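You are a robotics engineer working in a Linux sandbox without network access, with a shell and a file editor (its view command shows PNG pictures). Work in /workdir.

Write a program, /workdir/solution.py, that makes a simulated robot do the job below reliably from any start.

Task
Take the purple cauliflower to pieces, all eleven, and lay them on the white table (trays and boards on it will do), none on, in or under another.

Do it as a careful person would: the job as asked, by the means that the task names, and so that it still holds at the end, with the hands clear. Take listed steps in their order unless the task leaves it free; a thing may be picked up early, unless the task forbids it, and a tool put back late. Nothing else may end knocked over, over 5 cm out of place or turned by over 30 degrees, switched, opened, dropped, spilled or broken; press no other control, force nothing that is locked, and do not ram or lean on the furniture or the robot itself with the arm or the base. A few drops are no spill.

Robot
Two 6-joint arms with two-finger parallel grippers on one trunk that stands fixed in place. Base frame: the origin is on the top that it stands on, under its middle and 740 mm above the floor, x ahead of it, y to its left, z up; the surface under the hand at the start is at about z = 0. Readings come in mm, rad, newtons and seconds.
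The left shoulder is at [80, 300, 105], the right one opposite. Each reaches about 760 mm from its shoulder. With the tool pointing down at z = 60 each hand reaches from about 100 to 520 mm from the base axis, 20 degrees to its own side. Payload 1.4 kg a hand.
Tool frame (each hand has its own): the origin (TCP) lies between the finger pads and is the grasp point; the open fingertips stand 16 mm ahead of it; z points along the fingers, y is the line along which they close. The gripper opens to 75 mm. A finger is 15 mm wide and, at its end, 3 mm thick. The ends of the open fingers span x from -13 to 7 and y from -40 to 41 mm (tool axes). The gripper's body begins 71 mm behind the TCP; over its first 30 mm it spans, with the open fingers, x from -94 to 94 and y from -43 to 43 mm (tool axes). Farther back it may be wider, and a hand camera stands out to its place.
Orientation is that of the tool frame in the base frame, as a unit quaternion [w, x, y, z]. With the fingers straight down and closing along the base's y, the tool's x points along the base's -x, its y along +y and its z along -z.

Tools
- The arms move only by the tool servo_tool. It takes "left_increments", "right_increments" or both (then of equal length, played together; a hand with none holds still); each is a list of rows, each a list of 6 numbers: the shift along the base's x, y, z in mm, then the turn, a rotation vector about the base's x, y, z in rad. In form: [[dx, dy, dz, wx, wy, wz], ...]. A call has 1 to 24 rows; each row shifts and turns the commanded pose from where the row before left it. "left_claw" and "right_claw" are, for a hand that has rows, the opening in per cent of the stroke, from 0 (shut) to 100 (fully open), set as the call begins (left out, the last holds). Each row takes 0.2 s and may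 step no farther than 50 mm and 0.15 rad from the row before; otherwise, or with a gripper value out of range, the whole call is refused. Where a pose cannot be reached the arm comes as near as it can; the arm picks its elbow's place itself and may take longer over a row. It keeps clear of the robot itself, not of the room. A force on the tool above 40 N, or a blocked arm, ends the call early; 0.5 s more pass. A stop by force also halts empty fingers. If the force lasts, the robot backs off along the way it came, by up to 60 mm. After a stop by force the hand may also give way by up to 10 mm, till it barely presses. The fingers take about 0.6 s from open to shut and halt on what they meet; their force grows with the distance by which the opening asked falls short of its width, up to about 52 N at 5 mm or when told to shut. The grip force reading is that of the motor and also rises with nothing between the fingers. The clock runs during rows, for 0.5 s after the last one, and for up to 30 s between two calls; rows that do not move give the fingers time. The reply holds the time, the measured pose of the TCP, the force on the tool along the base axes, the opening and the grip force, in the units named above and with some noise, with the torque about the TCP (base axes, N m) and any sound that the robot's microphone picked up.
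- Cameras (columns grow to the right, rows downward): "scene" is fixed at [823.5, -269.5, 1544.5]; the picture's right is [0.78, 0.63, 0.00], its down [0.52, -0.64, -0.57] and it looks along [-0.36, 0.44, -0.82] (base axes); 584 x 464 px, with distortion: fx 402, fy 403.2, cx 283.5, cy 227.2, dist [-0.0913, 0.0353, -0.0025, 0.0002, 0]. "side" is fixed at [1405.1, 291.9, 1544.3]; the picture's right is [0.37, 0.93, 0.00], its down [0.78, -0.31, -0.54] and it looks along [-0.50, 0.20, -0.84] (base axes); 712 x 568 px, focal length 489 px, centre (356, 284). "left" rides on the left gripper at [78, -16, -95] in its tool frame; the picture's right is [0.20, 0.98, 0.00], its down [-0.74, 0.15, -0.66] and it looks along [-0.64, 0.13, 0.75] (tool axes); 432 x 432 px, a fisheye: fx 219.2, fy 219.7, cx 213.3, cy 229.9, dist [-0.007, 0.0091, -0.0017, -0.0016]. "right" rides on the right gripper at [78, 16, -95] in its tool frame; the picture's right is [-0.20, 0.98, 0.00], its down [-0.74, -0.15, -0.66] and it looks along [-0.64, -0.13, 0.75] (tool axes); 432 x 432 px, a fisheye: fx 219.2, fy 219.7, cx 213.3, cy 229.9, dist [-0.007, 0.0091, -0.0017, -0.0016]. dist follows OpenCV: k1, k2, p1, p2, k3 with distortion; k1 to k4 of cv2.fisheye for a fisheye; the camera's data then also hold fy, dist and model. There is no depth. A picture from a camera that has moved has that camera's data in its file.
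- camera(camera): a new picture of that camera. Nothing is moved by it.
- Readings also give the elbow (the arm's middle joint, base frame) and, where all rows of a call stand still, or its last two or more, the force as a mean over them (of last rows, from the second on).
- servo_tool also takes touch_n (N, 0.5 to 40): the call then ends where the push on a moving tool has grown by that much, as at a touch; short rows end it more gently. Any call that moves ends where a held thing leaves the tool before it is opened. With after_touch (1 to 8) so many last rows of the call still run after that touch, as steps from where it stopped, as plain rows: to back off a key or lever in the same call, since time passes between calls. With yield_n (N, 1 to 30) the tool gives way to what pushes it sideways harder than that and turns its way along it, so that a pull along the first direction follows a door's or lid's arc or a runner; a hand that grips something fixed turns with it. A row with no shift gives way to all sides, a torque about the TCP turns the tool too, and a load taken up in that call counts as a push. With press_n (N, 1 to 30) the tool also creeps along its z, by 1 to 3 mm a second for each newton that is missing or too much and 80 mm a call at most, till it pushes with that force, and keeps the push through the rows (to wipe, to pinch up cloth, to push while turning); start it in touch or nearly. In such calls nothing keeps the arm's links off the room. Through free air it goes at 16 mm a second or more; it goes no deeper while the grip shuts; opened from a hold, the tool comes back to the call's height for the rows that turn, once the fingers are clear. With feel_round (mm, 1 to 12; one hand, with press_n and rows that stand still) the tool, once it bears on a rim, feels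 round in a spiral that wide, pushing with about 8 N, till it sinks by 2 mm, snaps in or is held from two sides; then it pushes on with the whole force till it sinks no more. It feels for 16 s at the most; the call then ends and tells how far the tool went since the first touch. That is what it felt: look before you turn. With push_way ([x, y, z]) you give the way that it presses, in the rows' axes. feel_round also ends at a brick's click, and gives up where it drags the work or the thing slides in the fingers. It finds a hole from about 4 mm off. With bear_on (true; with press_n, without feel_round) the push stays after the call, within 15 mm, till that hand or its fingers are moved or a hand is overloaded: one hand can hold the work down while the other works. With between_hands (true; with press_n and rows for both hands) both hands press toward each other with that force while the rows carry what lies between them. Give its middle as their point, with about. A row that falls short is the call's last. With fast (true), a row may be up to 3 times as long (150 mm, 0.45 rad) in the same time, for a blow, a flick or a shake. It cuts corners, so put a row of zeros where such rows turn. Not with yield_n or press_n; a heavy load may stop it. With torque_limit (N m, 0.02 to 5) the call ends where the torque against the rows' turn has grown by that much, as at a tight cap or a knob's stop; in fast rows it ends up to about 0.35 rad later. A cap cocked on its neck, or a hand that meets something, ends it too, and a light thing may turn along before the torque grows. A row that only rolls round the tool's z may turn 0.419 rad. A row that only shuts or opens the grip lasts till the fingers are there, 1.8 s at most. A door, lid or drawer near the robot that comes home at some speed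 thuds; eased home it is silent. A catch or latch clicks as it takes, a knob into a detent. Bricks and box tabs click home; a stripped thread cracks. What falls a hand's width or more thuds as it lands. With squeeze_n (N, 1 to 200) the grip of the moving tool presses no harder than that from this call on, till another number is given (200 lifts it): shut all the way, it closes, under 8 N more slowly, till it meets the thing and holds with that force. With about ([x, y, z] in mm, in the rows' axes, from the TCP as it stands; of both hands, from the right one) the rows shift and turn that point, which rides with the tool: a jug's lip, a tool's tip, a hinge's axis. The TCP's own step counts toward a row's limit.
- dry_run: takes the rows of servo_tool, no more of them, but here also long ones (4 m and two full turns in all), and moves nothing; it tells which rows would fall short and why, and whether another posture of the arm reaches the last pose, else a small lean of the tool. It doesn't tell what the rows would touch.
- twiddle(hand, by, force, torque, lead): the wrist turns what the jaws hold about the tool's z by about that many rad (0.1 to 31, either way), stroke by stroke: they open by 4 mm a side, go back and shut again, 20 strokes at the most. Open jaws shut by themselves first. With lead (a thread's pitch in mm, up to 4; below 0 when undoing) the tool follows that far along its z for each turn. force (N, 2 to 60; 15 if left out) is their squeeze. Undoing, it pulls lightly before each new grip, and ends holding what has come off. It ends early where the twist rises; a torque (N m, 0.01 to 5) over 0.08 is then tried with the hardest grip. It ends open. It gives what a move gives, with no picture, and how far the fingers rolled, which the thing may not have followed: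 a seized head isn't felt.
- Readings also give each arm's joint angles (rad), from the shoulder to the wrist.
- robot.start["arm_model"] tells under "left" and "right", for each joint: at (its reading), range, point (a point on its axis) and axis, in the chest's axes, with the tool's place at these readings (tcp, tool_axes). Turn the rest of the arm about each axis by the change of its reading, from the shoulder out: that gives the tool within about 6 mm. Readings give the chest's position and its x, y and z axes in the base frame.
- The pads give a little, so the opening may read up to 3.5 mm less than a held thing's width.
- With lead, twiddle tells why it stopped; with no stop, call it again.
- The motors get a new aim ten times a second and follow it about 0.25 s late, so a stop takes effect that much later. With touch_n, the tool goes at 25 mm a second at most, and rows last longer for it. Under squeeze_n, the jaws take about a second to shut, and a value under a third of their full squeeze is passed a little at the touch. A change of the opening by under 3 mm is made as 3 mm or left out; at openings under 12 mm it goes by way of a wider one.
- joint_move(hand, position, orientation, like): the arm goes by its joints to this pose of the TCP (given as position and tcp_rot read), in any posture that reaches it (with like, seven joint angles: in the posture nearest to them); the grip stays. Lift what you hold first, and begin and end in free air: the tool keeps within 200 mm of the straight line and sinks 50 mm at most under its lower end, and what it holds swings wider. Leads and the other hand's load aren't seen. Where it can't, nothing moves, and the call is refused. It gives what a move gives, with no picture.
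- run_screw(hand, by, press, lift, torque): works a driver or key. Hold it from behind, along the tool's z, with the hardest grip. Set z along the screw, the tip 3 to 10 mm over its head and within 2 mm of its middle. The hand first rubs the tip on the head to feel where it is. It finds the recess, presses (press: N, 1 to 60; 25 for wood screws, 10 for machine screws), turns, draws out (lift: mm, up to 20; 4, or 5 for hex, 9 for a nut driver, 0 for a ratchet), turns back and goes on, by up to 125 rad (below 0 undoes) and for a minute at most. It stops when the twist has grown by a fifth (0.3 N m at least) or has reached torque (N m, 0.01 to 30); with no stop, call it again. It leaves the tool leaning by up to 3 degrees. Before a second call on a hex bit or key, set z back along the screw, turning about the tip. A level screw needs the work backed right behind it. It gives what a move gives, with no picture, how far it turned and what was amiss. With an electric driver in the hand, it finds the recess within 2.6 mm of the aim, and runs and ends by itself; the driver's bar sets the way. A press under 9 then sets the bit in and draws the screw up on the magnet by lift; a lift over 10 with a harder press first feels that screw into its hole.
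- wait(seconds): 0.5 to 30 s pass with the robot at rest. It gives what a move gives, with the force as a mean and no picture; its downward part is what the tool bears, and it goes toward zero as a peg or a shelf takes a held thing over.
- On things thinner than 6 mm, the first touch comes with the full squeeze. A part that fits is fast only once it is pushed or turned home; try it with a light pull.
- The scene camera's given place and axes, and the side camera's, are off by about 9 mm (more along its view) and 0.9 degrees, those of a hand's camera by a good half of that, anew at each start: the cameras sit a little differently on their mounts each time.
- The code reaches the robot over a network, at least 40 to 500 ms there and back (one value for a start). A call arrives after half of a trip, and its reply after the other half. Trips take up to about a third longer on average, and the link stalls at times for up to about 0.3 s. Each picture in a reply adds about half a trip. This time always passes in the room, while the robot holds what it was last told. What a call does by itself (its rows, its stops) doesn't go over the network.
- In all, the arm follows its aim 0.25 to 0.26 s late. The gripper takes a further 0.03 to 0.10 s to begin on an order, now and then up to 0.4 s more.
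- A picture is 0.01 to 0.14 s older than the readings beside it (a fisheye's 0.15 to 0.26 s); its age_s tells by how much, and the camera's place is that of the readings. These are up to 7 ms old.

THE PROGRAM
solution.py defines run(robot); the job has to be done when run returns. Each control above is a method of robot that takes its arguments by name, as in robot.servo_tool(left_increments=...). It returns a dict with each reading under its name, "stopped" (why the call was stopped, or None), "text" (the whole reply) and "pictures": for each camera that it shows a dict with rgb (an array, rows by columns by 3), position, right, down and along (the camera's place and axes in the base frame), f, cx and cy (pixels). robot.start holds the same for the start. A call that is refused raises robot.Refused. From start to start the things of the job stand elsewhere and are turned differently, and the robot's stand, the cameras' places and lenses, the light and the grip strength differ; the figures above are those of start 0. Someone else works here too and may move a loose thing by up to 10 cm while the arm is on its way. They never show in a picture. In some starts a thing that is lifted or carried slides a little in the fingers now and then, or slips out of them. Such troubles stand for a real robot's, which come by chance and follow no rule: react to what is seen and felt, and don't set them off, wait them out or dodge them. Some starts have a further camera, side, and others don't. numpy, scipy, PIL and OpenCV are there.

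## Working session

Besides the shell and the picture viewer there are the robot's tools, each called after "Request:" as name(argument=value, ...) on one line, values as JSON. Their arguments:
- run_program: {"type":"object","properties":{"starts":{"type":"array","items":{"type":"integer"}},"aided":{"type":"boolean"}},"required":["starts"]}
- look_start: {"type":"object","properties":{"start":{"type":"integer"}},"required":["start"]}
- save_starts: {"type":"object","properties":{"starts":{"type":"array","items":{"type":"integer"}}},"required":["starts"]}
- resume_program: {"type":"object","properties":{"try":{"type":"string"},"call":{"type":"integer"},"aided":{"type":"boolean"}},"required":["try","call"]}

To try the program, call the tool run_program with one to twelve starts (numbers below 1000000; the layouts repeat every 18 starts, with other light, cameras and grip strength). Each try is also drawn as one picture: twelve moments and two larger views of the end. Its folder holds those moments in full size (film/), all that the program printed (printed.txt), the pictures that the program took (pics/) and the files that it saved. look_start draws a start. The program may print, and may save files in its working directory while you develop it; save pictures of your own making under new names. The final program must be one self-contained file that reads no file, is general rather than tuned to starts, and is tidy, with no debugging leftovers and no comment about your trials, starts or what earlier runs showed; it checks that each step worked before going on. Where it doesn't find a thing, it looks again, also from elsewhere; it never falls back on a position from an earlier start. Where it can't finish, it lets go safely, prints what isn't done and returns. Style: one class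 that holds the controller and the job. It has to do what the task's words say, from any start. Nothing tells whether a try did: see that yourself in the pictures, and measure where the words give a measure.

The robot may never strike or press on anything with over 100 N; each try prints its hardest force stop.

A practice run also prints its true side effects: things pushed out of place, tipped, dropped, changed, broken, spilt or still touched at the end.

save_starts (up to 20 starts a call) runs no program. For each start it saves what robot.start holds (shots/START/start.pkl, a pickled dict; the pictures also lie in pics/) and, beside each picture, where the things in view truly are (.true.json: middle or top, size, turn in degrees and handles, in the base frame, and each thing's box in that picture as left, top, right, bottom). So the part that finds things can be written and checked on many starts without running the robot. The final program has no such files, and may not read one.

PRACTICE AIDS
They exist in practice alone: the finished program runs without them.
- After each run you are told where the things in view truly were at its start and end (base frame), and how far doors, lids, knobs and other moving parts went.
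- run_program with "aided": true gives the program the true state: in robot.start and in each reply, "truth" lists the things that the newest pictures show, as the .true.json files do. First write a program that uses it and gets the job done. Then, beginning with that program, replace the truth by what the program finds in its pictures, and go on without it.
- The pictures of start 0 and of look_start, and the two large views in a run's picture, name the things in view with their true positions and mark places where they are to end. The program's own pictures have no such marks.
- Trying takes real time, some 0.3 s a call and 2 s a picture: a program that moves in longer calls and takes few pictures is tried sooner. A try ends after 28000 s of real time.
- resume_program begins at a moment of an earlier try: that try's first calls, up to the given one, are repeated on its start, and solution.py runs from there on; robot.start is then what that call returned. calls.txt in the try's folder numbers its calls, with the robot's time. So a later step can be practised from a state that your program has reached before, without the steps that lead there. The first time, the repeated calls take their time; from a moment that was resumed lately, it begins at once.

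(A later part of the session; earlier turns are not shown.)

```bash
cd /workdir; cat src/grips.py src/stage.py src/ctl.py
```

```text
# ---------------------------------------------------------------- grips, in the head's frame

# A floret comes off along z, so they are taken from the top down. For each: where the tip of the finger on its lower
# side goes, the way that the fingers point, the way to the other finger, the opening to come with, and the force with
# which that tip is worked into a seam.
GRIPS = dict(
    D=([26, -43, 70], [-0.15, 0.2, -0.96], [-0.12, 1, 0], 49, 10),
    G=([-22, -15, 69], [0.24, 0.25, -0.94], [0.96, 0, 0.25], 39, 12),
    B=([75, -13, 36], [-0.72, 0.23, -0.66], [-0.68, -0.05, 0.73], 50, 12),
    E=([31, -69, 40], [-0.26, 0.68, -0.69], [0, 0.71, 0.7], 47, 12),
    I=([-36, -21, 19], [0.42, 0.25, -0.88], [0.9, 0.03, 0.43], 42, 5),
    J=([-26, -46, -13], [0.55, 0.72, -0.42], [0.16, 0.41, 0.9], 56, 0),
    H=([-15, -55, -11], [0.2, 0.91, -0.37], [0.27, 0.3, 0.91], 68, 0),
    F=([13, -63, -15], [-0.1, 0.93, -0.33], [0.05, 0.33, 0.94], 58, 0),
    C=([46, -52, -15], [-0.62, 0.66, -0.4], [-0.24, 0.31, 0.92], 58, 0),
    A=([62, -15, -14], [-0.95, 0.18, -0.25], [-0.19, 0.03, 0.98], 52, 0))


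def both_rolls(middle, axes, **rest):
    """The two grips that have their fingertips on either side of a point; side tells which finger is the lower one."""
    return [SimpleNamespace(pose=pose(middle - R @ TIP, R), side=side, **rest)
            for side, R in ((-1, axes), (1, axes @ FLIP[:3, :3]))]


def grips_on(name, parts):
    """Ways to take a floret, each with a measure of its faults."""
    tip, z, y, gap, push = GRIPS[name]
    axes, grips = frame(z, y), []
    pivot = tip + axes @ [0, gap / 2 + 1.5, -12 * (push == 0)]
    for swing in (0, -0.2, 0.2, -0.4, 0.4):
        R = axes @ rot(swing * Y)
        grips += both_rolls(pivot + R[:, 2] * 12 * (push == 0), R, name=name, gap=gap, push=push, fault=(swing / 0.3) ** 2)
    for grip in grips:
        fingers = apply(grip.pose, finger_points(gap - 16, 5))
        for other in set(parts) - {name, CORE} if not push else ():
            grip.fault += (max(0, 9 - distance_to(SHAPE.bodies[other], fingers).min()) / 3) ** 2
    return grips


def stem_grips(parts):
    """Ways to take the stem, with one pad on a cut face."""
    grips = []
    for closing, aside in ((-Y, Z), (Z, -Y)):
        for lean in np.radians(np.arange(-90, 91, 15)):
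            z = np.cos(lean) * X - np.sin(lean) * aside
            middle = (-41 if set(parts) & set('IJ') else -36) * X + 11.5 * closing + 5.5 * aside + 4 * z
            grips += both_rolls(middle, frame(z, closing), name=CORE, gap=42, push=0, fault=2 + lean ** 2)
    return grips


def core_grips():
    """The two ways to hold the core from the upright cut face, between its underside and the seat of floret D."""
    return [both_rolls([x, -14, 17.5], frame([lean, -1, 0], Z), name=CORE, gap=58, push=0, fault=0)[roll]
            for roll, x, lean in ((0, 19.5, -0.26), (1, 16.5, 0.26))]


def root_of(name):
    return HEART + ROOT * SHAPE.axis.get(name, 0)


def resting_poses(parts):
    """The ways in which what is left of the head may lie on a level top, the steadiest first."""
    points = np.vstack([SHAPE.bodies[name].points for name in parts])
    middle = np.average([SHAPE.bodies[name].middle for name in parts], 0, [1 + 1.5 * (name == CORE) for name in parts])
    ways = np.vstack([-Z, Y, SPHERE])
    height = ((points - middle) @ ways.T).max(0)
    steady = height < np.where(ways @ ways.T > 0.94, height, 999).min(1) + 1.5
    downs = [0, 1]
    for i in np.argsort(height):
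        if steady[i] and (ways[downs] @ ways[i]).max() < 0.92:
            downs.append(i)
    return [pose((height[i] + middle @ ways[i]) * Z, frame(-ways[i], np.cross(ways[i], [1, 0, 0.01])).T) for i in downs]


# ---------------------------------------------------------------- where the two hands work together

LAG = 0.46  # rad; an arm counts as blocked when a joint is much farther than this from its aim
KNUCKLES = np.array([(0, 0, 16), (-90, -50, -70), (-90, 50, -70), (10, -55, -70), (10, 55, -70), (100, 0, -105),
                     (-80, 0, -205), (-10, 0, -205), (-45, -36, -205), (-45, 36, -205)], float)


def strain_cost(arm, T, point, force):
    """How awkward it is for an arm to reach tool poses and to pull there; also the middle line of the arm."""
    angles, margin = posture(arm, T)
    bent = angles + strain(arm, angles, point, force)
    (_, joints, _), (sprung, sprung_joints, _) = forward(arm, angles), forward(arm, bent)
    away, away_margin = posture(arm, back(T, 60))
    margin = np.min([margin, away_margin, np.minimum(bent - arm.limits[0], arm.limits[1] - bent).min(1)], 0)
    points = np.concatenate([apply(T, KNUCKLES), apply(sprung, KNUCKLES), apply(sprung, [[0, 0, 70]])], 1)
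    links = np.concatenate([joints[:, 2:], sprung_joints[:, 2:], forward(arm, away)[1][:, 2:]], 1)
    room = np.min([points[..., 2].min(1) - 80, links[..., 2].min(1) - 110, elbow_room(points) - 30, elbow_room(links) - 60], 0)
    jump = norm(sprung[:, :3, 3] - T[:, :3, 3], axis=1)
    cost = (np.maximum(0, 0.2 - margin) / 0.06) ** 2 + (np.maximum(0, -room) / 8) ** 2 + jump / 60
    cost += (np.maximum(0, np.abs(bent - angles).max(1) - LAG + 0.03) / 0.04) ** 2
    return cost, angles, np.concatenate([joints[:, 2:], (joints[:, 2:3] + joints[:, 3:4]) / 2], 1)


def stage(arms, grips, faults, point, pull, random, near):
    """A pose of the head in which one arm can hold it and the other can pull along its z, at a point.

    Each arm has a choice of grips; near names one arm and the posture that it has now. Returns the pose, the number of
    each arm's grip, and the cost."""
    count = 4000
    T = pose(random.uniform([250, -120, 130], [500, 120, 280], (count, 3)), Rotation.random(count, random).as_matrix())
    picks = np.stack([random.integers(len(choice), size=count) for choice in grips], 1)
    for spread in np.geomspace(0.5, 0.04, 7):
        force, heart = pull * T[:, :3, 2], apply(T, point)
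        fits = [strain_cost(arm, T @ choice[pick], heart, sign * force)
                for arm, choice, pick, sign in zip(arms, grips, picks.T, (-1, 1))]
        room = norm(fits[0][2][:, :, None] - fits[1][2][:, None], axis=3).min((1, 2))
        cost = fits[0][0] + fits[1][0] + faults[tuple(picks.T)] + (np.maximum(0, 130 - room) / 10) ** 2 + heart[:, 2] / 150
        cost += (heart[:, 1] / 150) ** 2 + (1 - T[:, 2, 2]) ** 2
        cost += 0.15 * norm(fits[near[0]][1] - near[1], axis=1)
        best = np.argsort(cost)[:int(300 * spread)]
        result = T[best[0]], picks[best[0]], cost[best[0]]
        parents = np.resize(best, 1500)
        T, picks, size = T[parents], picks[parents], spread * (np.arange(1500) >= len(best))[:, None]
        T = pose(T[:, :3, 3] + 100 * size * random.normal(size=(1500, 3)), rot(size * random.normal(size=(1500, 3))) @ T[:, :3, :3])
        fresh = random.random(1500) < 0.5 * size[:, 0]
        picks[fresh] = np.stack([random.integers(len(choice), size=fresh.sum()) for choice in grips], 1)
    return result


# ---------------------------------------------------------------- the controller and the job

class Trouble(Exception):
    """A step did not work."""


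class Cook:
    """Drives both arms and does the job."""

    def __init__(self, robot):
        self.robot = robot
        self.now = dict(robot.start)
        self.random = np.random.default_rng(0)
        chest = pose(self.now['chest position'], np.array(self.now['chest axes']).T)
        self.arm = {hand: make_arm(self.now['arm_model'][hand], chest) for hand in HANDS}
        self.aim = {hand: self.tool(hand) for hand in HANDS}
        self.nominal = {hand: inv(self.tool(hand)) @ make_view(self.now['pictures'][hand]).pose for hand in HANDS}
        self.mount = dict(self.nominal)
        self.mounts = {hand: [] for hand in HANDS}
        self.parts = FLORETS + CORE
        self.head = {}  # the head's pose by each arm's own readings
        self.board = {}  # and that of the board's top
        self.tray = pose([0, 9999, 0])  # the board's top, as last seen
        self.laid = []  # places of loose pieces on the table
        self.carrier = None  # the hand that carries the head
        self.by_core = False  # whether it does so by the core
        self.stance = {}
        self.failures = dict.fromkeys(self.parts, 0)
        self.load = {hand: np.empty((0, 3)) for hand in HANDS}  # points on what a hand carries, in its frame
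        self.pops = 0

    # -- readings

    def tool(self, hand):
        w, x, y, z = self.now[hand + '_tcp_rot']
        return pose(self.now[hand + '_position'], Rotation.from_quat([x, y, z, w]).as_matrix())

    def angles(self, hand):
        return np.array(self.now[hand + '_joint angles'])[JOINTS]

    def gap(self, hand):
        return self.now[hand + '_finger_gap']

    def force(self, hand):
        return np.array(self.now.get(hand + '_mean force', self.now[hand + '_contact_force']))

    def call(self, control, **arguments):
        reply = getattr(self.robot, control)(**arguments)
        before = self.tool(self.carrier or HANDS[0])
        if control == 'servo_tool':
            self.now = {key: value for key, value in self.now.items() if 'mean' not in key}
        self.now.update(reply)
        if self.carrier:
            old = self.head[self.carrier]
            new = self.tool(self.carrier) @ inv(before) @ old
            self.head = {hand: shifted(new, old, T) for hand, T in self.head.items()}
        self.pops += reply['text'].count('pop')
        return reply

    # -- moving

    def play(self, paths, rest=0, **options):
        """Takes hands through lists of poses, together. False if the move was stopped."""
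        length = max(map(len, paths.values()))
        paths = {hand: [self.aim[hand]] + list(path) + [path[-1]] * (length - len(path) + rest)
                 for hand, path in paths.items()}
        rows = {hand: [] for hand in paths}
        for i in range(length + rest):
            count = int(max(max(np.array(apart(*path[i:i + 2])) / [48, 0.145]) for path in paths.values())) + 1
            for hand, path in paths.items():
                A, B = path[i:i + 2]
                rows[hand] += [(np.r_[B[:3, 3] - A[:3, 3], rotvec(B[:3, :3] @ A[:3, :3].T)] / count).tolist()] * count
        for first in range(0, max(map(len, rows.values())), 24):
            chunk = {hand + '_increments': rows[hand][first:first + 24] for hand in paths}
            if self.call('servo_tool', **chunk, **options)['stopped']:
                self.aim.update({hand: self.tool(hand) for hand in paths})
                return False
        self.aim.update({hand: path[-1] for hand, path in paths.items()})
        return True

    def line(self, hand, goal, step=20, rest=1, **options):
        distance, angle = apart(self.aim[hand], goal)
        count = int(max(distance / step, angle / 0.12)) + 1
        return self.play({hand: [between(self.aim[hand], goal, (i + 1) / count) for i in range(count)]}, rest, **options)

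    def offset(self, hand, goal):
        """The aim that would bring the tool from where it is to a goal, the sag staying as it is."""
        return shifted(self.aim[hand], self.tool(hand), goal)

    def settle(self, hand, goal, within_mm=1.0, tries=4, **options):
        for _ in range(tries):
            distance, angle = apart(self.tool(hand), goal)
            if distance < within_mm and angle < 0.02:
                break
            self.line(hand, between(self.aim[hand], self.offset(hand, goal), 0.9), 8, **options)

    def sag(self, hand):
        """How far each joint is from its aim."""
        aim, now = (inverse(self.arm[hand], T, self.angles(hand), 0) for T in (self.aim[hand], self.tool(hand)))
        return np.zeros(6) if aim is None or now is None else aim - now

    def loaded(self, hand, goal, force, point, sag):
        """The aim at which the tool, held back at a goal, pushes with a force at one of its points."""
        angles = inverse(self.arm[hand], goal, self.angles(hand), -0.3)
        if angles is None:
            raise Trouble('a pose is out of reach')
        T, points, axes = forward(self.arm[hand], angles)
        return forward(self.arm[hand], angles + sag + np.cross(axes, apply(T, point) - points) @ force / STIFFNESS)[0]

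    def jaws(self, hand, gap, rows=4, **options):
        return self.play({hand: [self.aim[hand]] * rows}, **{hand + '_claw': float(np.clip(gap / 0.75, 0, 100))}, **options)

    def body(self, hand, angles, gap=75):
        """Points on a hand, and the middle line of its arm."""
        T, joints, _ = forward(self.arm[hand], angles)
        links = np.vstack([np.linspace(a, b, 6) for a, b in zip(joints[1:], joints[2:])])
        return apply(T, np.vstack([hand_points(gap, self.nominal[hand][:3, 3]), self.load[hand]])), links

    def clearance(self, hand, angles, others, gap=75, floor=None):
        """The least room between an arm in a posture and the table, the robot itself and the head."""
        points, links = self.body(hand, angles, gap)
        shoulder = self.arm[hand].points[0]
        if floor is None:
            floor = 55 if self.head else 110
        room = [points[:, 2].min() - floor, links[6:, 2].min() - 58,
                elbow_room(points), elbow_room(links) - 35,
                norm(points - np.c_[np.tile(shoulder[:2], (len(points), 1)), points[:, 2].clip(0, 130)], axis=1).min() - 75,
                cdist(points, links[:8]).min() - 50, cdist(points, others[0]).min() - 35, cdist(links, others[1]).min() - 100,
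                cdist(points, others[1]).min() - 60, cdist(links, others[0]).min() - 60]
        if self.head and self.carrier != hand:
            local = apply(inv(self.head[hand]), points)
            near = local[norm(local - HEART, axis=1) < 130]
            room += [distance_to(SHAPE.bodies[name], near).min(initial=99) - 10 for name in self.parts]
        return min(room)

    def others(self, hand):
        other = OTHER[hand]
        return self.body(other, self.angles(other), self.gap(other))

    def solve(self, hand, goal):
        """Joint angles for a pose of the tool; None if it is out of reach."""
        arm = self.arm[hand]
        for seed in (self.angles(hand), arm.home, arm.home + 1.6 * np.eye(6)[5], arm.home - 1.6 * np.eye(6)[5]):
            angles = inverse(arm, goal, seed)
            if angles is not None:
                return angles
        return None

    def travel(self, hand, goal, **options):
        """Takes a hand to a pose through free air, by its joints."""
        arm, others = self.arm[hand], self.others(hand)
        first = inverse(arm, self.aim[hand], self.angles(hand))
        first, last = self.angles(hand) if first is None else first, self.solve(hand, goal)
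        if last is None:
            raise Trouble('a pose is out of reach')

        def steps(way, size):
            return np.vstack([np.linspace(a, b, int(np.abs(b - a).max() / size) + 2)[1:] for a, b in zip(way, way[1:])])

        def room(angles):
            return self.clearance(hand, angles, others)

        def limited(angles):
            return np.clip(angles, arm.limits[0] + 0.03, arm.limits[1] - 0.03)

        def escape(angles):
            way = [angles]
            while len(way) < 9 and room(way[-1]) < 20:
                way.append(max(limited(way[-1] + 0.06 * unit(self.random.normal(size=(24, 6)))), key=room))
            return way

        for wanted in (15, 8, 0, -8):
            leaving, coming = escape(first), escape(last)[::-1]
            least = min(wanted, room(leaving[-1]) - 2, room(coming[0]) - 2)
            for attempt in range(200):
                vias = np.linspace(leaving[-1], coming[0], 3 + attempt % 2)[1:-1]
                vias += self.random.normal(0, min(0.1 + attempt / 100, 0.7), vias.shape) * (attempt > 0)
                way = steps([leaving[-1], *limited(vias), coming[0]], 0.075)
                if all(room(angles) > least for angles in self.random.permutation(way)):
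                    way = [*leaving[1:], *way, *coming[1:]][:-1]
                    if not self.play({hand: [forward(arm, angles)[0] for angles in way] + [goal]}, 2, **options):
                        raise Trouble('the arm was stopped on its way')
                    return
        raise Trouble('no free way')

    def park(self, hand):
        """Takes a hand up to its own side."""
        base = self.arm[hand].points[0]
        goal = pose([base[0] + 330, 1.05 * base[1], 250], frame([0.7, 0, -0.7], Y))
        if apart(self.aim[hand], goal)[0] > 1:
            self.travel(hand, goal, **{hand + '_claw': 100})

    def carry(self, hand, by_core=False):
        """Notes which hand now has the head, if any."""
        if self.carrier:
            self.load[self.carrier] = np.empty((0, 3))
        self.carrier, self.by_core, self.board = hand, by_core, {}
        if hand:
            points = np.vstack([SHAPE.bodies[name].points for name in self.parts])
            self.load[hand] = apply(inv(self.tool(hand)) @ self.head[hand], convex(points).points)

    # -- seeing

    def picture(self, hand):
        """A new picture from a hand, and the pose of its camera."""
        view = make_view(self.call('camera', camera=hand)['pictures'][hand])
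        if self.gap(hand) > 70 and len(self.mounts[hand]) < 3:
            mount = true_mount(view, self.nominal[hand], self.gap(hand))
            if mount is not None:
                self.mounts[hand].append(mount)
                self.mount[hand] = min(self.mounts[hand][::-1], key=lambda a: sum(apart(a, b)[0] for b in self.mounts[hand]))
        return view, view.pose @ inv(self.nominal[hand]) @ self.mount[hand]

    def eye_pose(self, hand, target, distance, side=0.0):
        """A free pose from which a hand's camera looks down at a point."""
        others, choices = self.others(hand), []
        toward = unit((target - self.arm[hand].points[0]) * [1, 1, 0])
        for swing in np.radians([0, 30, -30, 60, -60]):
            for lean in np.radians([25, 10, 40, 55]):
                ahead = rot((side + swing) * Z) @ toward
                along = np.sin(lean) * ahead - np.cos(lean) * Z
                axes = frame(along, -ahead)
                goal = pose(target - distance * along, axes @ rot(-0.3 * X)) @ inv(self.nominal[hand])
                angles = inverse(self.arm[hand], goal, self.arm[hand].home)
                if angles is not None:
                    choices.append((min(self.clearance(hand, angles, others), 25), goal))
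                    if choices[-1][0] == 25:
                        return goal
        if not choices or max(room for room, _ in choices) < 5:
            raise Trouble('no place to look from')
        return max(choices, key=lambda choice: choice[0])[1]

    def follow(self, hand, slack, count=False, guesses=()):
        """Looks at the head where it is expected and notes where it is, and on request which florets it has.

        False if it is not seen there."""
        view, camera = self.picture(hand)
        head, board, parts = self.head[hand], self.board.get(hand), self.parts
        if unit(apply(inv(head), camera[:3, 3]) - [15, 0, 30])[1] > 0.55:
            T, score = max((track_face(view, inv(camera) @ H, parts, slack) for H in (head, *guesses)), key=lambda fit: fit[1])
            B, good = None, score > 0.38
        else:
            if board is not None:
                P = inv(head) @ board
                board = inv(camera) @ head @ pose(P[:3, 3] * [1, 1, 0], rot(np.arctan2(P[1, 0], P[0, 0]) * Z))
            T, B, score = max((track(view, inv(camera) @ H, board, parts, slack) for H in (head, *guesses)), key=lambda fit: fit[2])
            if count and score > 0.3:
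                parts = census(view, T, parts)
            if parts != self.parts:
                T, B, score = track(view, T, B, parts, slack)
            good = score > 0.42
        if good:
            self.head[hand], self.parts = camera @ T, parts
            if B is not None:
                self.board[hand] = camera @ B
        return good
```

```bash
cd /workdir; cat src/job.py; cat dev/x.py dev/mock.py dev/f1.py
```

```text
    # -- finding things on the table

    def patches(self, hand, target):
        """Looks down at a point. Returns the place and the size of each purple thing on the table, the largest first."""
        self.travel(hand, self.eye_pose(hand, np.array([*target, 0.0]), 330), **{hand + '_claw': 100})
        view, camera = self.picture(hand)
        eye, found = camera[:3, 3], []
        for blob in blobs(view, 25):
            spot = at_height(view, camera, blob.mean(0), 35)
            carried = self.carrier and norm(np.cross(apply(self.head[hand], HEART) - eye, unit(spot - eye))) < 110
            if not carried and 40 < spot[0] < 760 and abs(spot[1]) < 440:
                found.append((spot, len(blob) * (norm(spot - eye) / view.focal[0]) ** 2))
        return sorted(found, key=lambda item: -item[1])

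    def room_at(self, spots):
        """How far places on the table are from the nearest loose piece."""
        return cdist(np.atleast_2d(spots)[:, :2], self.laid + [[-999, 0]]).min(1)

    def identify(self, hand, spot, side):
        """Looks closely at a purple thing. True if it is the head, whose pose is then noted."""
        self.travel(hand, self.eye_pose(hand, spot, 215, side))
        view, camera = self.picture(hand)
        near = [blob for blob in blobs(view, 150) if norm(at_height(view, camera, blob.mean(0), spot[2]) - spot) < 130]
        if not near:
            return False
        board = find_board(view, camera, spot) if 'D' in self.parts else None
        if board is not None:
            self.tray = board
            if (np.abs(apply(inv(board), at_height(view, camera, near[0].mean(0), 55))) - BOARD)[:2].max() > -30:
                board = None
        rests = [pose(BOARD * Z)] if board is not None else resting_poses(self.parts)
        T, B, score = recognise(view, camera, near[0], self.parts, rests, board)
        if score < 0.5:
            return False
        self.head = dict.fromkeys(HANDS, camera @ T)
        if B is not None:
            self.tray, self.board = camera @ B, dict.fromkeys(HANDS, camera @ B)
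        return True

    def search(self):
        """Looks over the table, from more and more places, until the head is recognised."""
        for target, side in (((300, 0), 0), ((450, 130), 0.7), ((450, -130), -0.7), ((230, 150), -0.7), ((230, -150), 0.7)):
            hand = HANDS[target[1] < 0]
            self.park(OTHER[hand])
            found = [spot for spot, size in self.patches(hand, target) if size > 2600 or self.room_at(spot) > 60]
            for spot in found[:2]:
                if norm(spot - self.arm[hand].points[0]) > 580:
                    self.park(hand)
                    hand = OTHER[hand]
                if self.identify(hand, spot, side):
                    return
        raise Trouble('the head is not to be found')

    # -- taking hold

    def awkward(self, hand, head, grip, play=0.0):
        """How hard it is for an arm to come to a grip on a head that lies on the table, and to rock the tool there."""
        T = head @ grip.pose
        poses = [back(T, 60), pose(45 * Z) @ T] + [T @ about(TIP, [tilt * grip.side, rock, 0])
                                                   for tilt in (0, -play) for rock in (-play, play)]
        angles, margin = posture(self.arm[hand], np.array(poses))
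        points = apply(np.array(poses[:3]), hand_points(grip.gap, self.nominal[hand][:3, 3]))
        top = min(apply(head, SHAPE.bodies[name].points)[:, 2].min() for name in self.parts)
        fingers = np.arange(points.shape[1]) < len(finger_points(0))
        room = min(points[:, fingers, 2].min() - top + 14, points[:, ~fingers, 2].min() - top, elbow_room(points).min(),
                   elbow_room(forward(self.arm[hand], angles)[1][:, 2:]).min() - 30)
        return grip.fault + (max(0, 0.2 - margin.min()) / 0.06) ** 2 + (max(0, 14 - room) / 2) ** 2

    def choose(self, head, grips, play=0.0):
        """The cost, the hand and the grip that suit a lying head best."""
        return min(((self.awkward(hand, head, grip, play) + self.random.uniform(0, 0.1 + 0.5 * self.failures[grip.name]), hand, grip)
                    for hand in HANDS for grip in grips), key=lambda choice: choice[0])

    def approach(self, hand, grip, short=10):
        """Brings open fingers to just short of a grip on the head, looking on the way."""
        expected = self.head[hand] @ grip.pose
        self.travel(hand, back(expected, 50 + short), **{hand + '_claw': grip.gap / 0.75})
        if not self.follow(hand, (14, 0.08), count=True):
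            raise Trouble('the head is not where it was')
        if grip.name not in self.parts or (np.array(apart(expected, self.head[hand] @ grip.pose)) > [40, 0.35]).any():
            raise Trouble('the head is not as it was')
        for distance in (20 + short, short):
            self.settle(hand, self.head[hand] @ back(grip.pose, distance), 1.0, 2)
            self.follow(hand, (4, 0.04))
        self.settle(hand, self.head[hand] @ back(grip.pose, short), 0.7, 3)

    def brace(self, hands):
        """Notes how hands that have the head stand before they are loaded."""
        self.stance = {hand: SimpleNamespace(tool=self.tool(hand), head=self.head[hand], sag=self.sag(hand)) for hand in hands}

    def exert(self, worker, force, point, tools=None):
        """Has a hand exert a force at a point, both in the head's frame, and the other one, if it holds, bear it."""
        paths = {}
        for hand, stance in self.stance.items():
            poses = tools if tools and hand == worker else [stance.tool]
            push = stance.head[:3, :3] @ force * (1 if hand == worker else -1)
            aims = [self.loaded(hand, T, push, apply(inv(T) @ stance.head, point), stance.sag) for T in poses]
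            paths[hand] = [between(self.aim[hand], aims[0], 0.5)] + aims
        return self.play(paths, 2)

    def work_in(self, hand, grip, force, rock=0.0, tilt=0.0):
        """Pushes the finger that stands in a seam deeper, rocking it in the seam's plane and tilted against the floret."""
        stance, tip = self.stance[hand], TIP + grip.side * Y * (self.gap(hand) / 2 + 1.5)
        point = apply(inv(self.head[hand]) @ self.tool(hand), tip)
        axes = (stance.head @ grip.pose)[:3, :3] @ rot(tilt * grip.side * X)
        turns = [axes @ rot(rock * share * Y) for share in [0] + [1, 0, -1, 0] * 2 * (rock > 0)]
        way = grip.pose[:3, 2] if self.carrier else unit(grip.pose[:3, 2] * [0.5, 0.8, 1])
        self.exert(hand, force * way, point, [pose(apply(stance.head, point) - R @ tip, R) for R in turns])

    def touch(self, hand, grip):
        """Shuts a hand lightly on the head."""
        self.approach(hand, grip, 22 if grip.gap > 55 and grip.name == CORE else 10)
        self.brace([hand] + [self.carrier] * bool(self.carrier))
        self.line(hand, self.offset(hand, self.head[hand] @ grip.pose), 4)
        if grip.push:
            self.work_in(hand, grip, 5)
        else:
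            self.settle(hand, self.head[hand] @ grip.pose, 1.5, 2)
        self.jaws(hand, 0, 8, squeeze_n=7)
        if self.gap(hand) < 12:
            raise Trouble('the fingers met nothing')

    def take(self, hand, grip):
        """Shuts a hand firmly on a floret or on the core."""
        self.touch(hand, grip)
        if grip.push > 5:
            self.work_in(hand, grip, grip.push, rock=0.14)
        self.jaws(hand, 0, 4, squeeze_n=17)
        if grip.push:
            self.work_in(hand, grip, 0)
        self.jaws(hand, 0, 6, squeeze_n=46 if grip.name == CORE else 26)
        if self.gap(hand) < 12:
            raise Trouble('the fingers slid off')

    def let_go(self, hand):
        """Opens a hand and draws it back."""
        self.jaws(hand, self.gap(hand) + 22, 4)
        self.load[hand] = np.empty((0, 3))
        self.line(hand, back(self.aim[hand], 55), 12)

    def points_on(self, hand, name):
        """Points on a part of the head, in a tool's frame."""
        return apply(inv(self.tool(hand)) @ self.head[hand], SHAPE.bodies[name].points)

    def raise_up(self, hand, name):
        """Lifts what a hand has taken of the lying head. True if the whole head came along, False if one floret did."""
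        lying, board, parts, points = dict(self.head), self.board, self.parts, self.points_on(hand, name)
        self.carry(hand)
        self.line(hand, pose(45 * Z) @ self.aim[hand], 7)
        rise = self.head[hand][2, 3] - lying[hand][2, 3]
        if self.gap(hand) > 10:
            self.follow(hand, (8, 0.1), guesses=[lying[hand]])
            if name == CORE or apply(self.head[hand], root_of(name))[2] - apply(lying[hand], root_of(name))[2] > rise / 2:
                return True
        self.carry(None)
        self.head, self.board = lying, board
        if self.gap(hand) <= 10:
            raise Trouble('the fingers slid off')
        self.parts, self.load[hand] = parts.replace(name, ''), points
        return False

    # -- the first floret, which is pried off as the head lies

    def turn_head(self):
        """Drags the head round to where an arm can pry at it better."""
        grips, choices = grips_on('D', self.parts), []
        middle = apply(self.head['left'], [20, -37, 0])
        shift = (self.tray[:3, 3] - middle) * [1, 1, 0] * bool(self.board)
        for angle in np.radians([*range(-120, 0, 20), *range(20, 121, 20)]):
            motions = [pose(share * shift) @ about(middle, share * angle * Z) for share in np.linspace(0, 1, 11)]
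            after = min(self.choose(motions[-1] @ self.head['left'], grips[:6], 0.2)[0], 30)
            choices += [(after + abs(angle) + max(self.awkward(hand, M @ self.head[hand], grip) - grip.fault for M in motions[::5]),
                         hand, grip, motions) for hand in HANDS for grip in grips]
        _, hand, grip, motions = min(choices, key=lambda choice: choice[0])
        self.park(OTHER[hand])
        self.touch(hand, grip)
        self.work_in(hand, grip, 2)
        self.play({hand: [M @ self.aim[hand] for M in motions]}, 2)
        self.let_go(hand)
        self.head = dict.fromkeys(HANDS, motions[-1] @ self.head[hand])
        if not self.follow(hand, (12, 0.15)):
            raise Trouble('the head is not where it should be')
        self.head[OTHER[hand]] = self.head[hand]

    def pry_off(self):
        """Wedges a finger in beside the topmost floret until that comes loose, and lays it down."""
        cost, hand, grip = self.choose(self.head['left'], grips_on('D', self.parts)[:6], 0.2)
        if cost > 3 + 2 * self.failures['D']:
            self.failures['D'] += 1
            return self.turn_head()
        self.park(OTHER[hand])
        self.touch(hand, grip)
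        self.work_in(hand, grip, grip.push, rock=0.16)
        for force, tilt in ((12, 0.05), (12, 0.1), (13, 0.15), (14, 0.15), (15, 0.2), (17, 0.2), (19, 0.2), (21, 0.2), (24, 0.2)):
            pops = self.pops
            self.work_in(hand, grip, force, rock=0.18, tilt=tilt)
            if self.gap(hand) < 12:
                break
            if self.pops > pops:
                self.work_in(hand, grip, 0, tilt=tilt)
                self.jaws(hand, 0, 6, squeeze_n=14)
                lying, board, aim = dict(self.head), self.board, self.aim[hand]
                if not self.raise_up(hand, 'D'):
                    return self.lay(hand)
                self.line(hand, aim, 7)
                self.carry(None)
                self.head, self.board = lying, board
                self.jaws(hand, 0, 2, squeeze_n=5)
        raise Trouble('the topmost floret does not come loose')

    # -- the other florets, which one hand pulls off while the other holds the core

    def plan(self, holder, holds, grips, pull):
        """Chooses the head's pose, the hold and the other hand's grip for a pull. Returns these."""
        worker, faults = OTHER[holder], np.zeros((len(holds), len(grips)))
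        for i, j in np.ndindex(faults.shape):
            held = apply(holds[i].pose, hand_points(45, self.nominal[holder][:3, 3]))
            working = hand_points(grips[j].gap, self.nominal[worker][:3, 3])
            room = min(cdist(apply(back(grips[j].pose, way), working), held).min() for way in (-grips[j].push, 15, 40))
            faults[i, j] = grips[j].fault + (max(0, 16 - room) / 4) ** 2 + self.random.uniform(0, self.failures[grips[j].name])
        poses = [np.array([grip.pose for grip in choice]) for choice in (holds, grips)]
        T, picks, _ = stage([self.arm[holder], self.arm[worker]], poses, faults, root_of(grips[0].name), pull, self.random,
                            (int(self.carrier == worker), self.angles(self.carrier)))
        return T, holds[picks[0]], grips[picks[1]]

    def present_grip(self, hand, name):
        """The grip that a hand has on the head now."""
        return SimpleNamespace(pose=inv(self.head[hand]) @ self.tool(hand), name=name, gap=self.gap(hand), push=0, fault=0)

    def bring(self, T):
        """Takes the head to a pose in the air."""
        hand = self.carrier
        goal = T @ inv(self.head[hand]) @ self.tool(hand)
        if self.clearance(hand, posture(self.arm[hand], goal)[0], self.others(hand)) < 15:
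            self.park(OTHER[hand])
        self.travel(hand, goal)
        self.settle(hand, goal, 3, 2)

    def pick_up(self, name):
        """Lifts the head by the floret that is next, or else by its stem."""
        grips = stem_grips(self.parts) + [grip for grip in grips_on(name, self.parts) if grip.push]
        cost, hand, grip = self.choose(self.head['left'], grips)
        if cost > 40:
            raise Trouble('the head is out of reach')
        self.park(OTHER[hand])
        self.take(hand, grip)
        if self.raise_up(hand, grip.name):
            self.held = grip.name
        else:
            self.lay(hand)

    def hand_over(self):
        """Has the free hand take the core, and the other one pull off the floret that it has, or let the stem go."""
        worker, holder, name = self.carrier, OTHER[self.carrier], self.held
        T, hold, _ = self.plan(holder, core_grips(), [self.present_grip(worker, name)], 31 * (name != CORE))
        self.bring(T)
        self.take(holder, hold)
        if not 29 < self.gap(holder) < 43:
            raise Trouble('the hold on the core is not sound')
        self.follow(holder, (4, 0.05))
        self.carry(holder, True)
        if name == CORE:
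            self.let_go(worker)
        else:
            self.pull_off(worker, name)

    def pick_off(self, name):
        """Takes a floret off the head that is held by its core."""
        holder, worker = self.carrier, OTHER[self.carrier]
        T, _, grip = self.plan(holder, [self.present_grip(holder, CORE)], grips_on(name, self.parts),
                               min(31 + 3 * self.failures[name], 37))
        self.bring(T)
        self.take(worker, grip)
        self.pull_off(worker, name)

    def pull(self, worker, root):
        """Pulls the hands apart along the head's z, harder and harder. True if they have parted."""
        self.brace(HANDS)
        stance, pops = self.stance[worker], self.pops
        grip = inv(stance.head) @ stance.tool

        def parted():
            return norm(apply(inv(self.head[worker]) @ self.tool(worker) @ inv(grip), root) - root) > 40

        for force in (8, 14, 18, 21, 24, 27, 30, 33, 36, 39):
            free = self.exert(worker, force * Z, root)
            if parted() or not free or self.pops > pops:
                break
        for force in (10, 14) if self.pops > pops and free else ():
            if not parted():
                turns = [stance.head @ about(root, 0.15 * way) @ grip for way in (Z, -Z, X, -X, Y, -Y, 0 * Z)]
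                self.exert(worker, force * Z, root, turns)
        if parted():
            return True
        self.exert(worker, 0 * Z, root)
        return False

    def pull_off(self, worker, name):
        """Pulls off the floret that a hand has taken, and lays it down."""
        holder, pops = OTHER[worker], self.pops
        points, head = self.points_on(worker, name), inv(self.tool(worker)) @ self.head[worker]
        parted = self.pull(worker, root_of(name))
        if self.gap(worker) < 8:
            raise Trouble('the floret slipped out of the fingers')
        if self.gap(holder) < 15:
            self.head = dict.fromkeys(HANDS, self.tool(worker) @ head)
            self.carry(worker)
            self.held = name
            if self.pops == pops or self.follow(worker, (8, 0.1)):
                raise Trouble('the core slipped out of the fingers')
            self.carry(None)
            self.head = {}
        elif not parted:
            raise Trouble('the floret does not come off')
        self.parts, self.load[worker] = self.parts.replace(name, ''), points
        self.carry(self.carrier, self.by_core)
        self.lay(worker)

    # -- laying down

    def free_place(self, hand):
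        """A pose of the tool in which what it holds rests on the table or the board, apart from all else."""
        arm, others, points = self.arm[hand], self.others(hand), self.load[hand]
        spots = self.random.uniform([150, -260], [590, 260], (2500, 2))
        edge = (np.abs(apply(inv(self.tray), np.c_[spots, np.zeros(len(spots))])) - BOARD)[:, :2].max(1)
        out = unit(np.c_[spots - arm.points[0][:2], np.zeros(len(spots))])
        lean = self.random.uniform(0.1, 0.6, (len(spots), 1))
        R = frame(np.sin(lean) * out - np.cos(lean) * Z, np.cross(out, Z) * self.random.choice([-1, 1], (len(spots), 1)))
        T = pose(np.c_[spots - (R @ points.mean(0))[:, :2], BOARD[2] * (edge < 0) - (points @ R[:, 2].T).min(0)], R)
        angles, margin = posture(arm, T)
        room = self.room_at(spots) - 25 * (np.ptp(points, axis=0).max() > 75)
        if self.head and not self.carrier:
            room = np.minimum(room, norm(spots - apply(self.head[hand], [20, -37, 0])[:2], axis=1) - 70)
        cost = ((np.maximum(0, 110 - room) / 15) ** 2 + (np.maximum(0, 45 - np.abs(edge)) / 20) ** 2 + (edge < 0)
                + (np.maximum(0, 0.25 - np.minimum(margin, posture(arm, pose(70 * Z) @ T)[1])) / 0.05) ** 2
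                + room.clip(0, 200) / 100 + norm(spots - [450, 1.2 * arm.points[0][1]], axis=1) / 200
                + 0.2 * np.abs(angles - self.angles(hand))[:, 5] - lean[:, 0])
        for i in np.argsort(cost)[:400]:
            if min(self.clearance(hand, posture(arm, P)[0], others, floor=-99) for P in (T[i], pose(70 * Z) @ T[i])) > 25:
                return T[i]
        raise Trouble('no free place on the table')

    def lay(self, hand):
        """Lays what a hand holds on a free place."""
        place = self.free_place(hand)
        self.travel(hand, pose(70 * Z) @ place)
        self.settle(hand, pose(25 * Z) @ place, 3, 2)
        for _ in range(2):
            if self.tool(hand)[2, 3] > place[2, 3] + 6:
                self.line(hand, self.offset(hand, pose(-6 * Z) @ place), 5, touch_n=6)
        self.laid.append(apply(self.tool(hand), self.load[hand].mean(0))[:2])
        self.jaws(hand, self.gap(hand) + 30, 4)
        self.load[hand] = np.empty((0, 3))
        self.line(hand, pose(30 * Z) @ back(self.aim[hand], 45), 15)

    # -- the job

    def recover(self):
        """After a step that failed, finds out what the hands still have and frees the empty ones."""
        if self.carrier and self.gap(self.carrier) < 8:
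            self.carry(None)
        for hand in HANDS:
            if hand != self.carrier and (self.gap(hand) < 8 or not len(self.load[hand])) and self.gap(hand) < 73:
                self.let_go(hand)
                self.park(hand)
        if not self.carrier:
            self.head = {}

    def step(self):
        """Does what is next. False when nothing is left to do."""
        name = next((name for name in GRIPS if name in self.parts), CORE)
        laden = [hand for hand in HANDS if hand != self.carrier and len(self.load[hand])]
        try:
            if laden:
                self.lay(laden[0])
            elif name == CORE:
                if not self.carrier:
                    return False
                hand, points = self.carrier, self.load[self.carrier]
                self.park(OTHER[hand])
                self.carry(None)
                self.head, self.load[hand] = {}, points
            elif not self.head:
                self.search()
            elif self.by_core:
                self.pick_off(name)
            elif self.carrier:
                self.hand_over()
            elif name == 'D':
                self.pry_off()
            else:
                self.pick_up(name)
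        except Trouble as trouble:
            print('Trying again:', trouble)
            self.failures[name] += 1
            self.recover()
        return True

    def work(self):
        while self.step() and max(self.failures.values()) < 6:
            pass
        for hand in HANDS:
            self.park(hand)
import pickle,time,traceback,os
np.set_printoptions(suppress=True,precision=1,linewidth=200)
SHOTS=[];VERB=[0]
def heard(r): return ' '.join(l[6:] for l in r.get('text','').split('\n') if l.startswith('heard'))
def ii(v): return ','.join('%d'%round(x) for x in v)
def ff(v): return ','.join('%.2f'%x for x in v)
class Done(BaseException): pass
class Dev(Cook):
    def __init__(s,robot,state=None):
        s.n=0;s.stop=None;s.last=''
        if state:
            s.__dict__.update(pickle.load(open('/workdir/dev/st/%s.pkl'%state,'rb')));s.robot=robot;s.now.update({k:v for k,v in robot.start.items() if k!='pictures'});s.stop=None;s.key=state.rsplit('_',1)[0]+'r'
        else:
            Cook.__init__(s,robot);s.key='%s%d'%(TAG,int(abs(robot.start['pictures']['scene']['position'][0]*10))%10000)
        print('key',s.key)
    def p(s,*a): print(*a,end=' | ')
    def call(s,control,**a):
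        s.n+=1;r=Cook.call(s,control,**a)
        if r.get('stopped') and 'as much as was asked' not in r['stopped']: s.p('STOP',r['stopped'][11:60])
        if heard(r): s.p('<%s>'%heard(r).strip())
        return r
    def keep(s,name=None):
        os.makedirs('/workdir/dev/st',exist_ok=True)
        pickle.dump({k:v for k,v in s.__dict__.items() if k not in('robot','seen','stop','now')}|{'now':{k:v for k,v in s.now.items() if k!='pictures'}},open('/workdir/dev/st/%s_%s.pkl'%(s.key,name or s.n),'wb'))
    def step(s):
        s.keep();print('\n@%d t%d %s:'%(s.n,s.now['time'],s.parts),end=' ')
        if s.stop and s.stop(s): raise Done
        return Cook.step(s)
    def picture(s,h):
        s.seen=Cook.picture(s,h);return s.seen
    def follow(s,h,*a,**k):
        old=s.head[h];parts=s.parts;r=Cook.follow(s,h,*a,**k);d=inv(old)@s.head[h];c=[20,-30,30];e=norm(apply(d,c)-c)
        if VERB[0]>1 or not r or k.get('guesses') or e>(25 if k.get('count') else 6): s.p('see',h[0],'%.2f'%SC[0],ii(apply(d,c)-c),'%d°'%np.degrees(norm(rotvec(d))),'' if r else 'BAD')
        if parts!=s.parts: s.p('CENSUS',s.parts)
        if VERB[0]>1 or not r or parts!=s.parts: s.shot(h,'%d'%s.n)
        return r
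    def identify(s,h,spot,side):
        r=Cook.identify(s,h,spot,side);s.p('id',h[0],ii(spot),r,'%.2f'%SC[1],*((ii(s.head[h][:3,3]),'yaw%d'%np.degrees(np.arctan2(s.head[h][1,0],s.head[h][0,0])),'up',ff(s.head[h][2,:3])) if r else ()));s.shot(h,'id%d'%s.n);return r
    def shot(s,h,text=''):
        view,cam=s.seen;im=view.soft.clip(0,255).astype(np.uint8)[...,::-1].copy();c=np.array([216,216])
        if h in s.head:
            T=inv(cam)@s.head[h];m=render(view,T,s.parts)[0];cv2.drawContours(im,cv2.findContours((m>0.5).astype(np.uint8),cv2.RETR_LIST,cv2.CHAIN_APPROX_NONE)[0],-1,(0,255,0),1)
            c=project(view,apply(T,np.mean([SHAPE.bodies[n].middle for n in s.parts],0))).astype(int).clip(135,297)
            if inv(T)[1,3]>0:
                for q in project(view,apply(T,face_edges(s.parts)[0])): cv2.circle(im,tuple(q.astype(int).tolist()),0,(0,0,255),-1)
        im=im[c[1]-135:c[1]+135,c[0]-135:c[0]+135].copy();cv2.putText(im,'%s %s %.2f'%(h[0],text,SC[0]),(3,14),0,0.5,(0,0,255),1);SHOTS.append(im)
    def tips(s,h,grip=None):
        T=inv(s.head[h])@s.tool(h);k=(grip.side if grip else -1)*Y*(s.gap(h)/2+1.5)
        return '%s/%s g%.0f'%(ii(apply(T,TIP+k)),ii(apply(T,TIP-k)),s.gap(h))
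    def choose(s,*a):
        r=Cook.choose(s,*a);s.chosen=r[0];return r
    def touch(s,h,grip):
        s.p(grip.name,h[0],'z',ff(grip.pose[:3,2]),'s%d'%grip.side,'' if s.carrier else 'cost%.1f'%s.chosen);Cook.touch(s,h,grip);s.p('touch',s.tips(h,grip))
    def take(s,h,grip):
        Cook.take(s,h,grip)
        if VERB[0] and not(grip.name==CORE and grip.gap>55):
            old=dict(s.head);s.follow(h,(5,.05));s.shot(h,grip.name);s.p('took',s.tips(h,grip));s.head=old
        else: s.p('g%.0f'%s.gap(h))
    def work_in(s,h,grip,force,rock=0.,tilt=0.):
        Cook.work_in(s,h,grip,force,rock,tilt)
        if grip.name=='D' and rock: s.p('w%d'%force,s.tips(h,grip).split('/')[0],'g%.0f'%s.gap(h))
    def turn_head(s): s.p('TURN');Cook.turn_head(s);s.p('yaw%d'%np.degrees(np.arctan2(s.head['left'][1,0],s.head['left'][0,0])))
    def plan(s,*a):
        r=Cook.plan(s,*a);s.p('stage%.1f'%SC[2],ii(r[0][:3,3]),'up%.1f'%r[0][2,2]);return r
    def exert(s,h,f,pt,tools=None):
        r=Cook.exert(s,h,f,pt,tools);s.forces=getattr(s,'forces',[])[-1:]+[(norm(f),norm(s.force(h)),tools is not None)];return r
    def pull(s,h,root):
        s.p('hold',s.tips(OTHER[h]));r=Cook.pull(s,h,root);s.p('pull',r,'F%d (%d:%d)%s'%(s.forces[-1][0],*s.forces[-2][:2],' wig'*s.forces[-1][2]),'g%.0f,%.0f'%(s.gap(h),s.gap(OTHER[h])))
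        if r and VERB[0] and s.gap(OTHER[h])>15:
            old=dict(s.head);s.follow(OTHER[h],(5,.1));s.p('->',s.tips(OTHER[h]));s.head=old
        return r
    def lay(s,h):
        Cook.lay(s,h);s.p('lay',ii(s.laid[-1]))
SC=[0,0,0]
def _wrap(f,i,k):
    def g(*a,**kw):
        r=f(*a,**kw);SC[k]=r[i];return r
    return g
track=_wrap(track,2,0);track_face=_wrap(track_face,1,0);recognise=_wrap(recognise,2,1);stage=_wrap(stage,2,2)
def go(g,stop=None,f=None):
    g.stop=stop;t=time.process_time()
    try: (f or g.work)()
    except Done: pass
    except Exception: print('\nCRASH',traceback.format_exc()[-700:])
    print('\nEND @%d t%d cpu%d'%(g.n,g.now['time'],time.process_time()-t),g.parts);ims=SHOTS[-24:];cols=6
    while ims and len(ims)%cols: ims.append(0*ims[0])
    if ims: cv2.imwrite('/workdir/tmp/m_%s.png'%g.key,np.vstack([np.hstack(ims[i:i+cols]) for i in range(0,len(ims),cols)]))
    print('\n'*2500)
import sys,json,os
os.environ['OMP_NUM_THREADS']='1';os.environ['OPENBLAS_NUM_THREADS']='1'
for _f in 'head tables geom shape vision find face arm grips stage ctl job'.split(): exec(compile(open('/workdir/src/%s.py'%_f).read(),_f,'exec'))
exec(open('/workdir/dev/x.py').read());TAG='m'
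def Mtruth(t):
    c=[x for x in t if x['name']=='purple cauliflower'][0];return pose(c['centre'],rot(np.radians(c['yaw'])*Z))@pose([0,19.5,-19.5])
class Robot:
    class Refused(Exception): pass
    def __init__(r,n):
        r.start=pickle.load(open('/workdir/shots/%d/start.pkl'%n,'rb'));r.M=None
        for f in ('scene','side','left','right'):
            try: r.M=Mtruth(json.load(open('/workdir/shots/%d/pics/000_%s.true.json'%(n,f)))['things']);break
            except Exception: pass
        r.t=0;r.worst=0
    def servo_tool(r,**a):
        g=r.g;out=dict(stopped=None,text='')
        for h in HANDS:
            if h+'_increments' not in a: continue
            q=g.angles(h);T=r.T[h]
            for row in a[h+'_increments']:
                assert norm(row[:3])<=50 and norm(row[3:])<=.15
                T=pose(T[:3,3]+row[:3],rot(row[3:])@T[:3,:3]);q2=inverse(g.arm[h],T,q,0)
                if q2 is None: r.miss+=1
                else: q=q2
            r.T[h]=T;P=forward(g.arm[h],q)[0];x=Rotation.from_matrix(P[:3,:3]).as_quat();j=np.zeros(7);j[JOINTS]=q
            out.update({h+'_position':P[:3,3],h+'_tcp_rot':[x[3],*x[:3]],h+'_joint angles':j})
            if h+'_claw' in a: out[h+'_finger_gap']=a[h+'_claw']*.75 or 35
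            n=len(a[h+'_increments'])
        r.t+=.2*n+.7;out['time']=r.t
        if r.miss: print('MISS%d'%r.miss,end=' ');r.miss=0
        return out
class Mock(Dev):
    def __init__(s,robot):
        Cook.__init__(s,robot);s.n=0;s.key='m';robot.g=s;robot.T=dict(s.aim);robot.miss=0;s.stop=None
    def keep(s,*a): pass
    def shot(s,*a): pass
    def follow(s,*a,**k): return True
    def patches(s,h,t):
        s.travel(h,s.eye_pose(h,np.array([*t,0.]),330));return [(apply(s.robot.M,[20,-37,35]),5000)]
    def identify(s,h,spot,side):
        s.travel(h,s.eye_pose(h,spot,215,side));M=s.robot.M;s.head=dict.fromkeys(HANDS,M);s.p(ii(M[:3,3]),'yaw%d'%np.degrees(np.arctan2(M[1,0],M[0,0])))
        if 'D' in s.parts: s.tray=M@pose([20.6,-37.4,0]);s.board=dict.fromkeys(HANDS,s.tray)
        return True
    def touch(s,h,grip):
        s.p(grip.name,h[0],'f%.1f'%grip.fault,'' if s.carrier else 'cost%.1f'%s.chosen);Cook.touch(s,h,grip)
    def take(s,h,grip): Cook.take(s,h,grip)
    def exert(s,h,f,pt,tools=None):
        if tools is None: return Cook.exert(s,h,f,pt,tools)
        return Cook.exert(s,h,0*f,pt,tools)
    def work_in(s,h,grip,force,rock=0.,tilt=0.):
        Cook.work_in(s,h,grip,force,rock,tilt);s.pops+=tilt>.12
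    def raise_up(s,h,name):
        if name!='D': return Cook.raise_up(s,h,name)
        pts=s.points_on(h,name);s.line(h,pose(45*Z)@s.aim[h]);s.parts=s.parts.replace('D','');s.load[h]=pts;s.robot.M=s.head[h];return False
    def pull(s,h,root):
        s.brace(HANDS);s.exert(h,27*Z,root);return True
if __name__=='__main__':
  for n in map(int,sys.argv[1:]):
    print('\n== start',n,end='');r=Robot(n)
    if r.M is None: continue
    g=Mock(r);t=time.time()
    try: g.work()
    except Exception: print(traceback.format_exc()[-900:])
    print('\nend',g.parts,'t%d cpu%d'%(r.t,time.time()-t))
TAG='a'
def run(robot):
    VERB[0]=1;go(Dev(robot))
```

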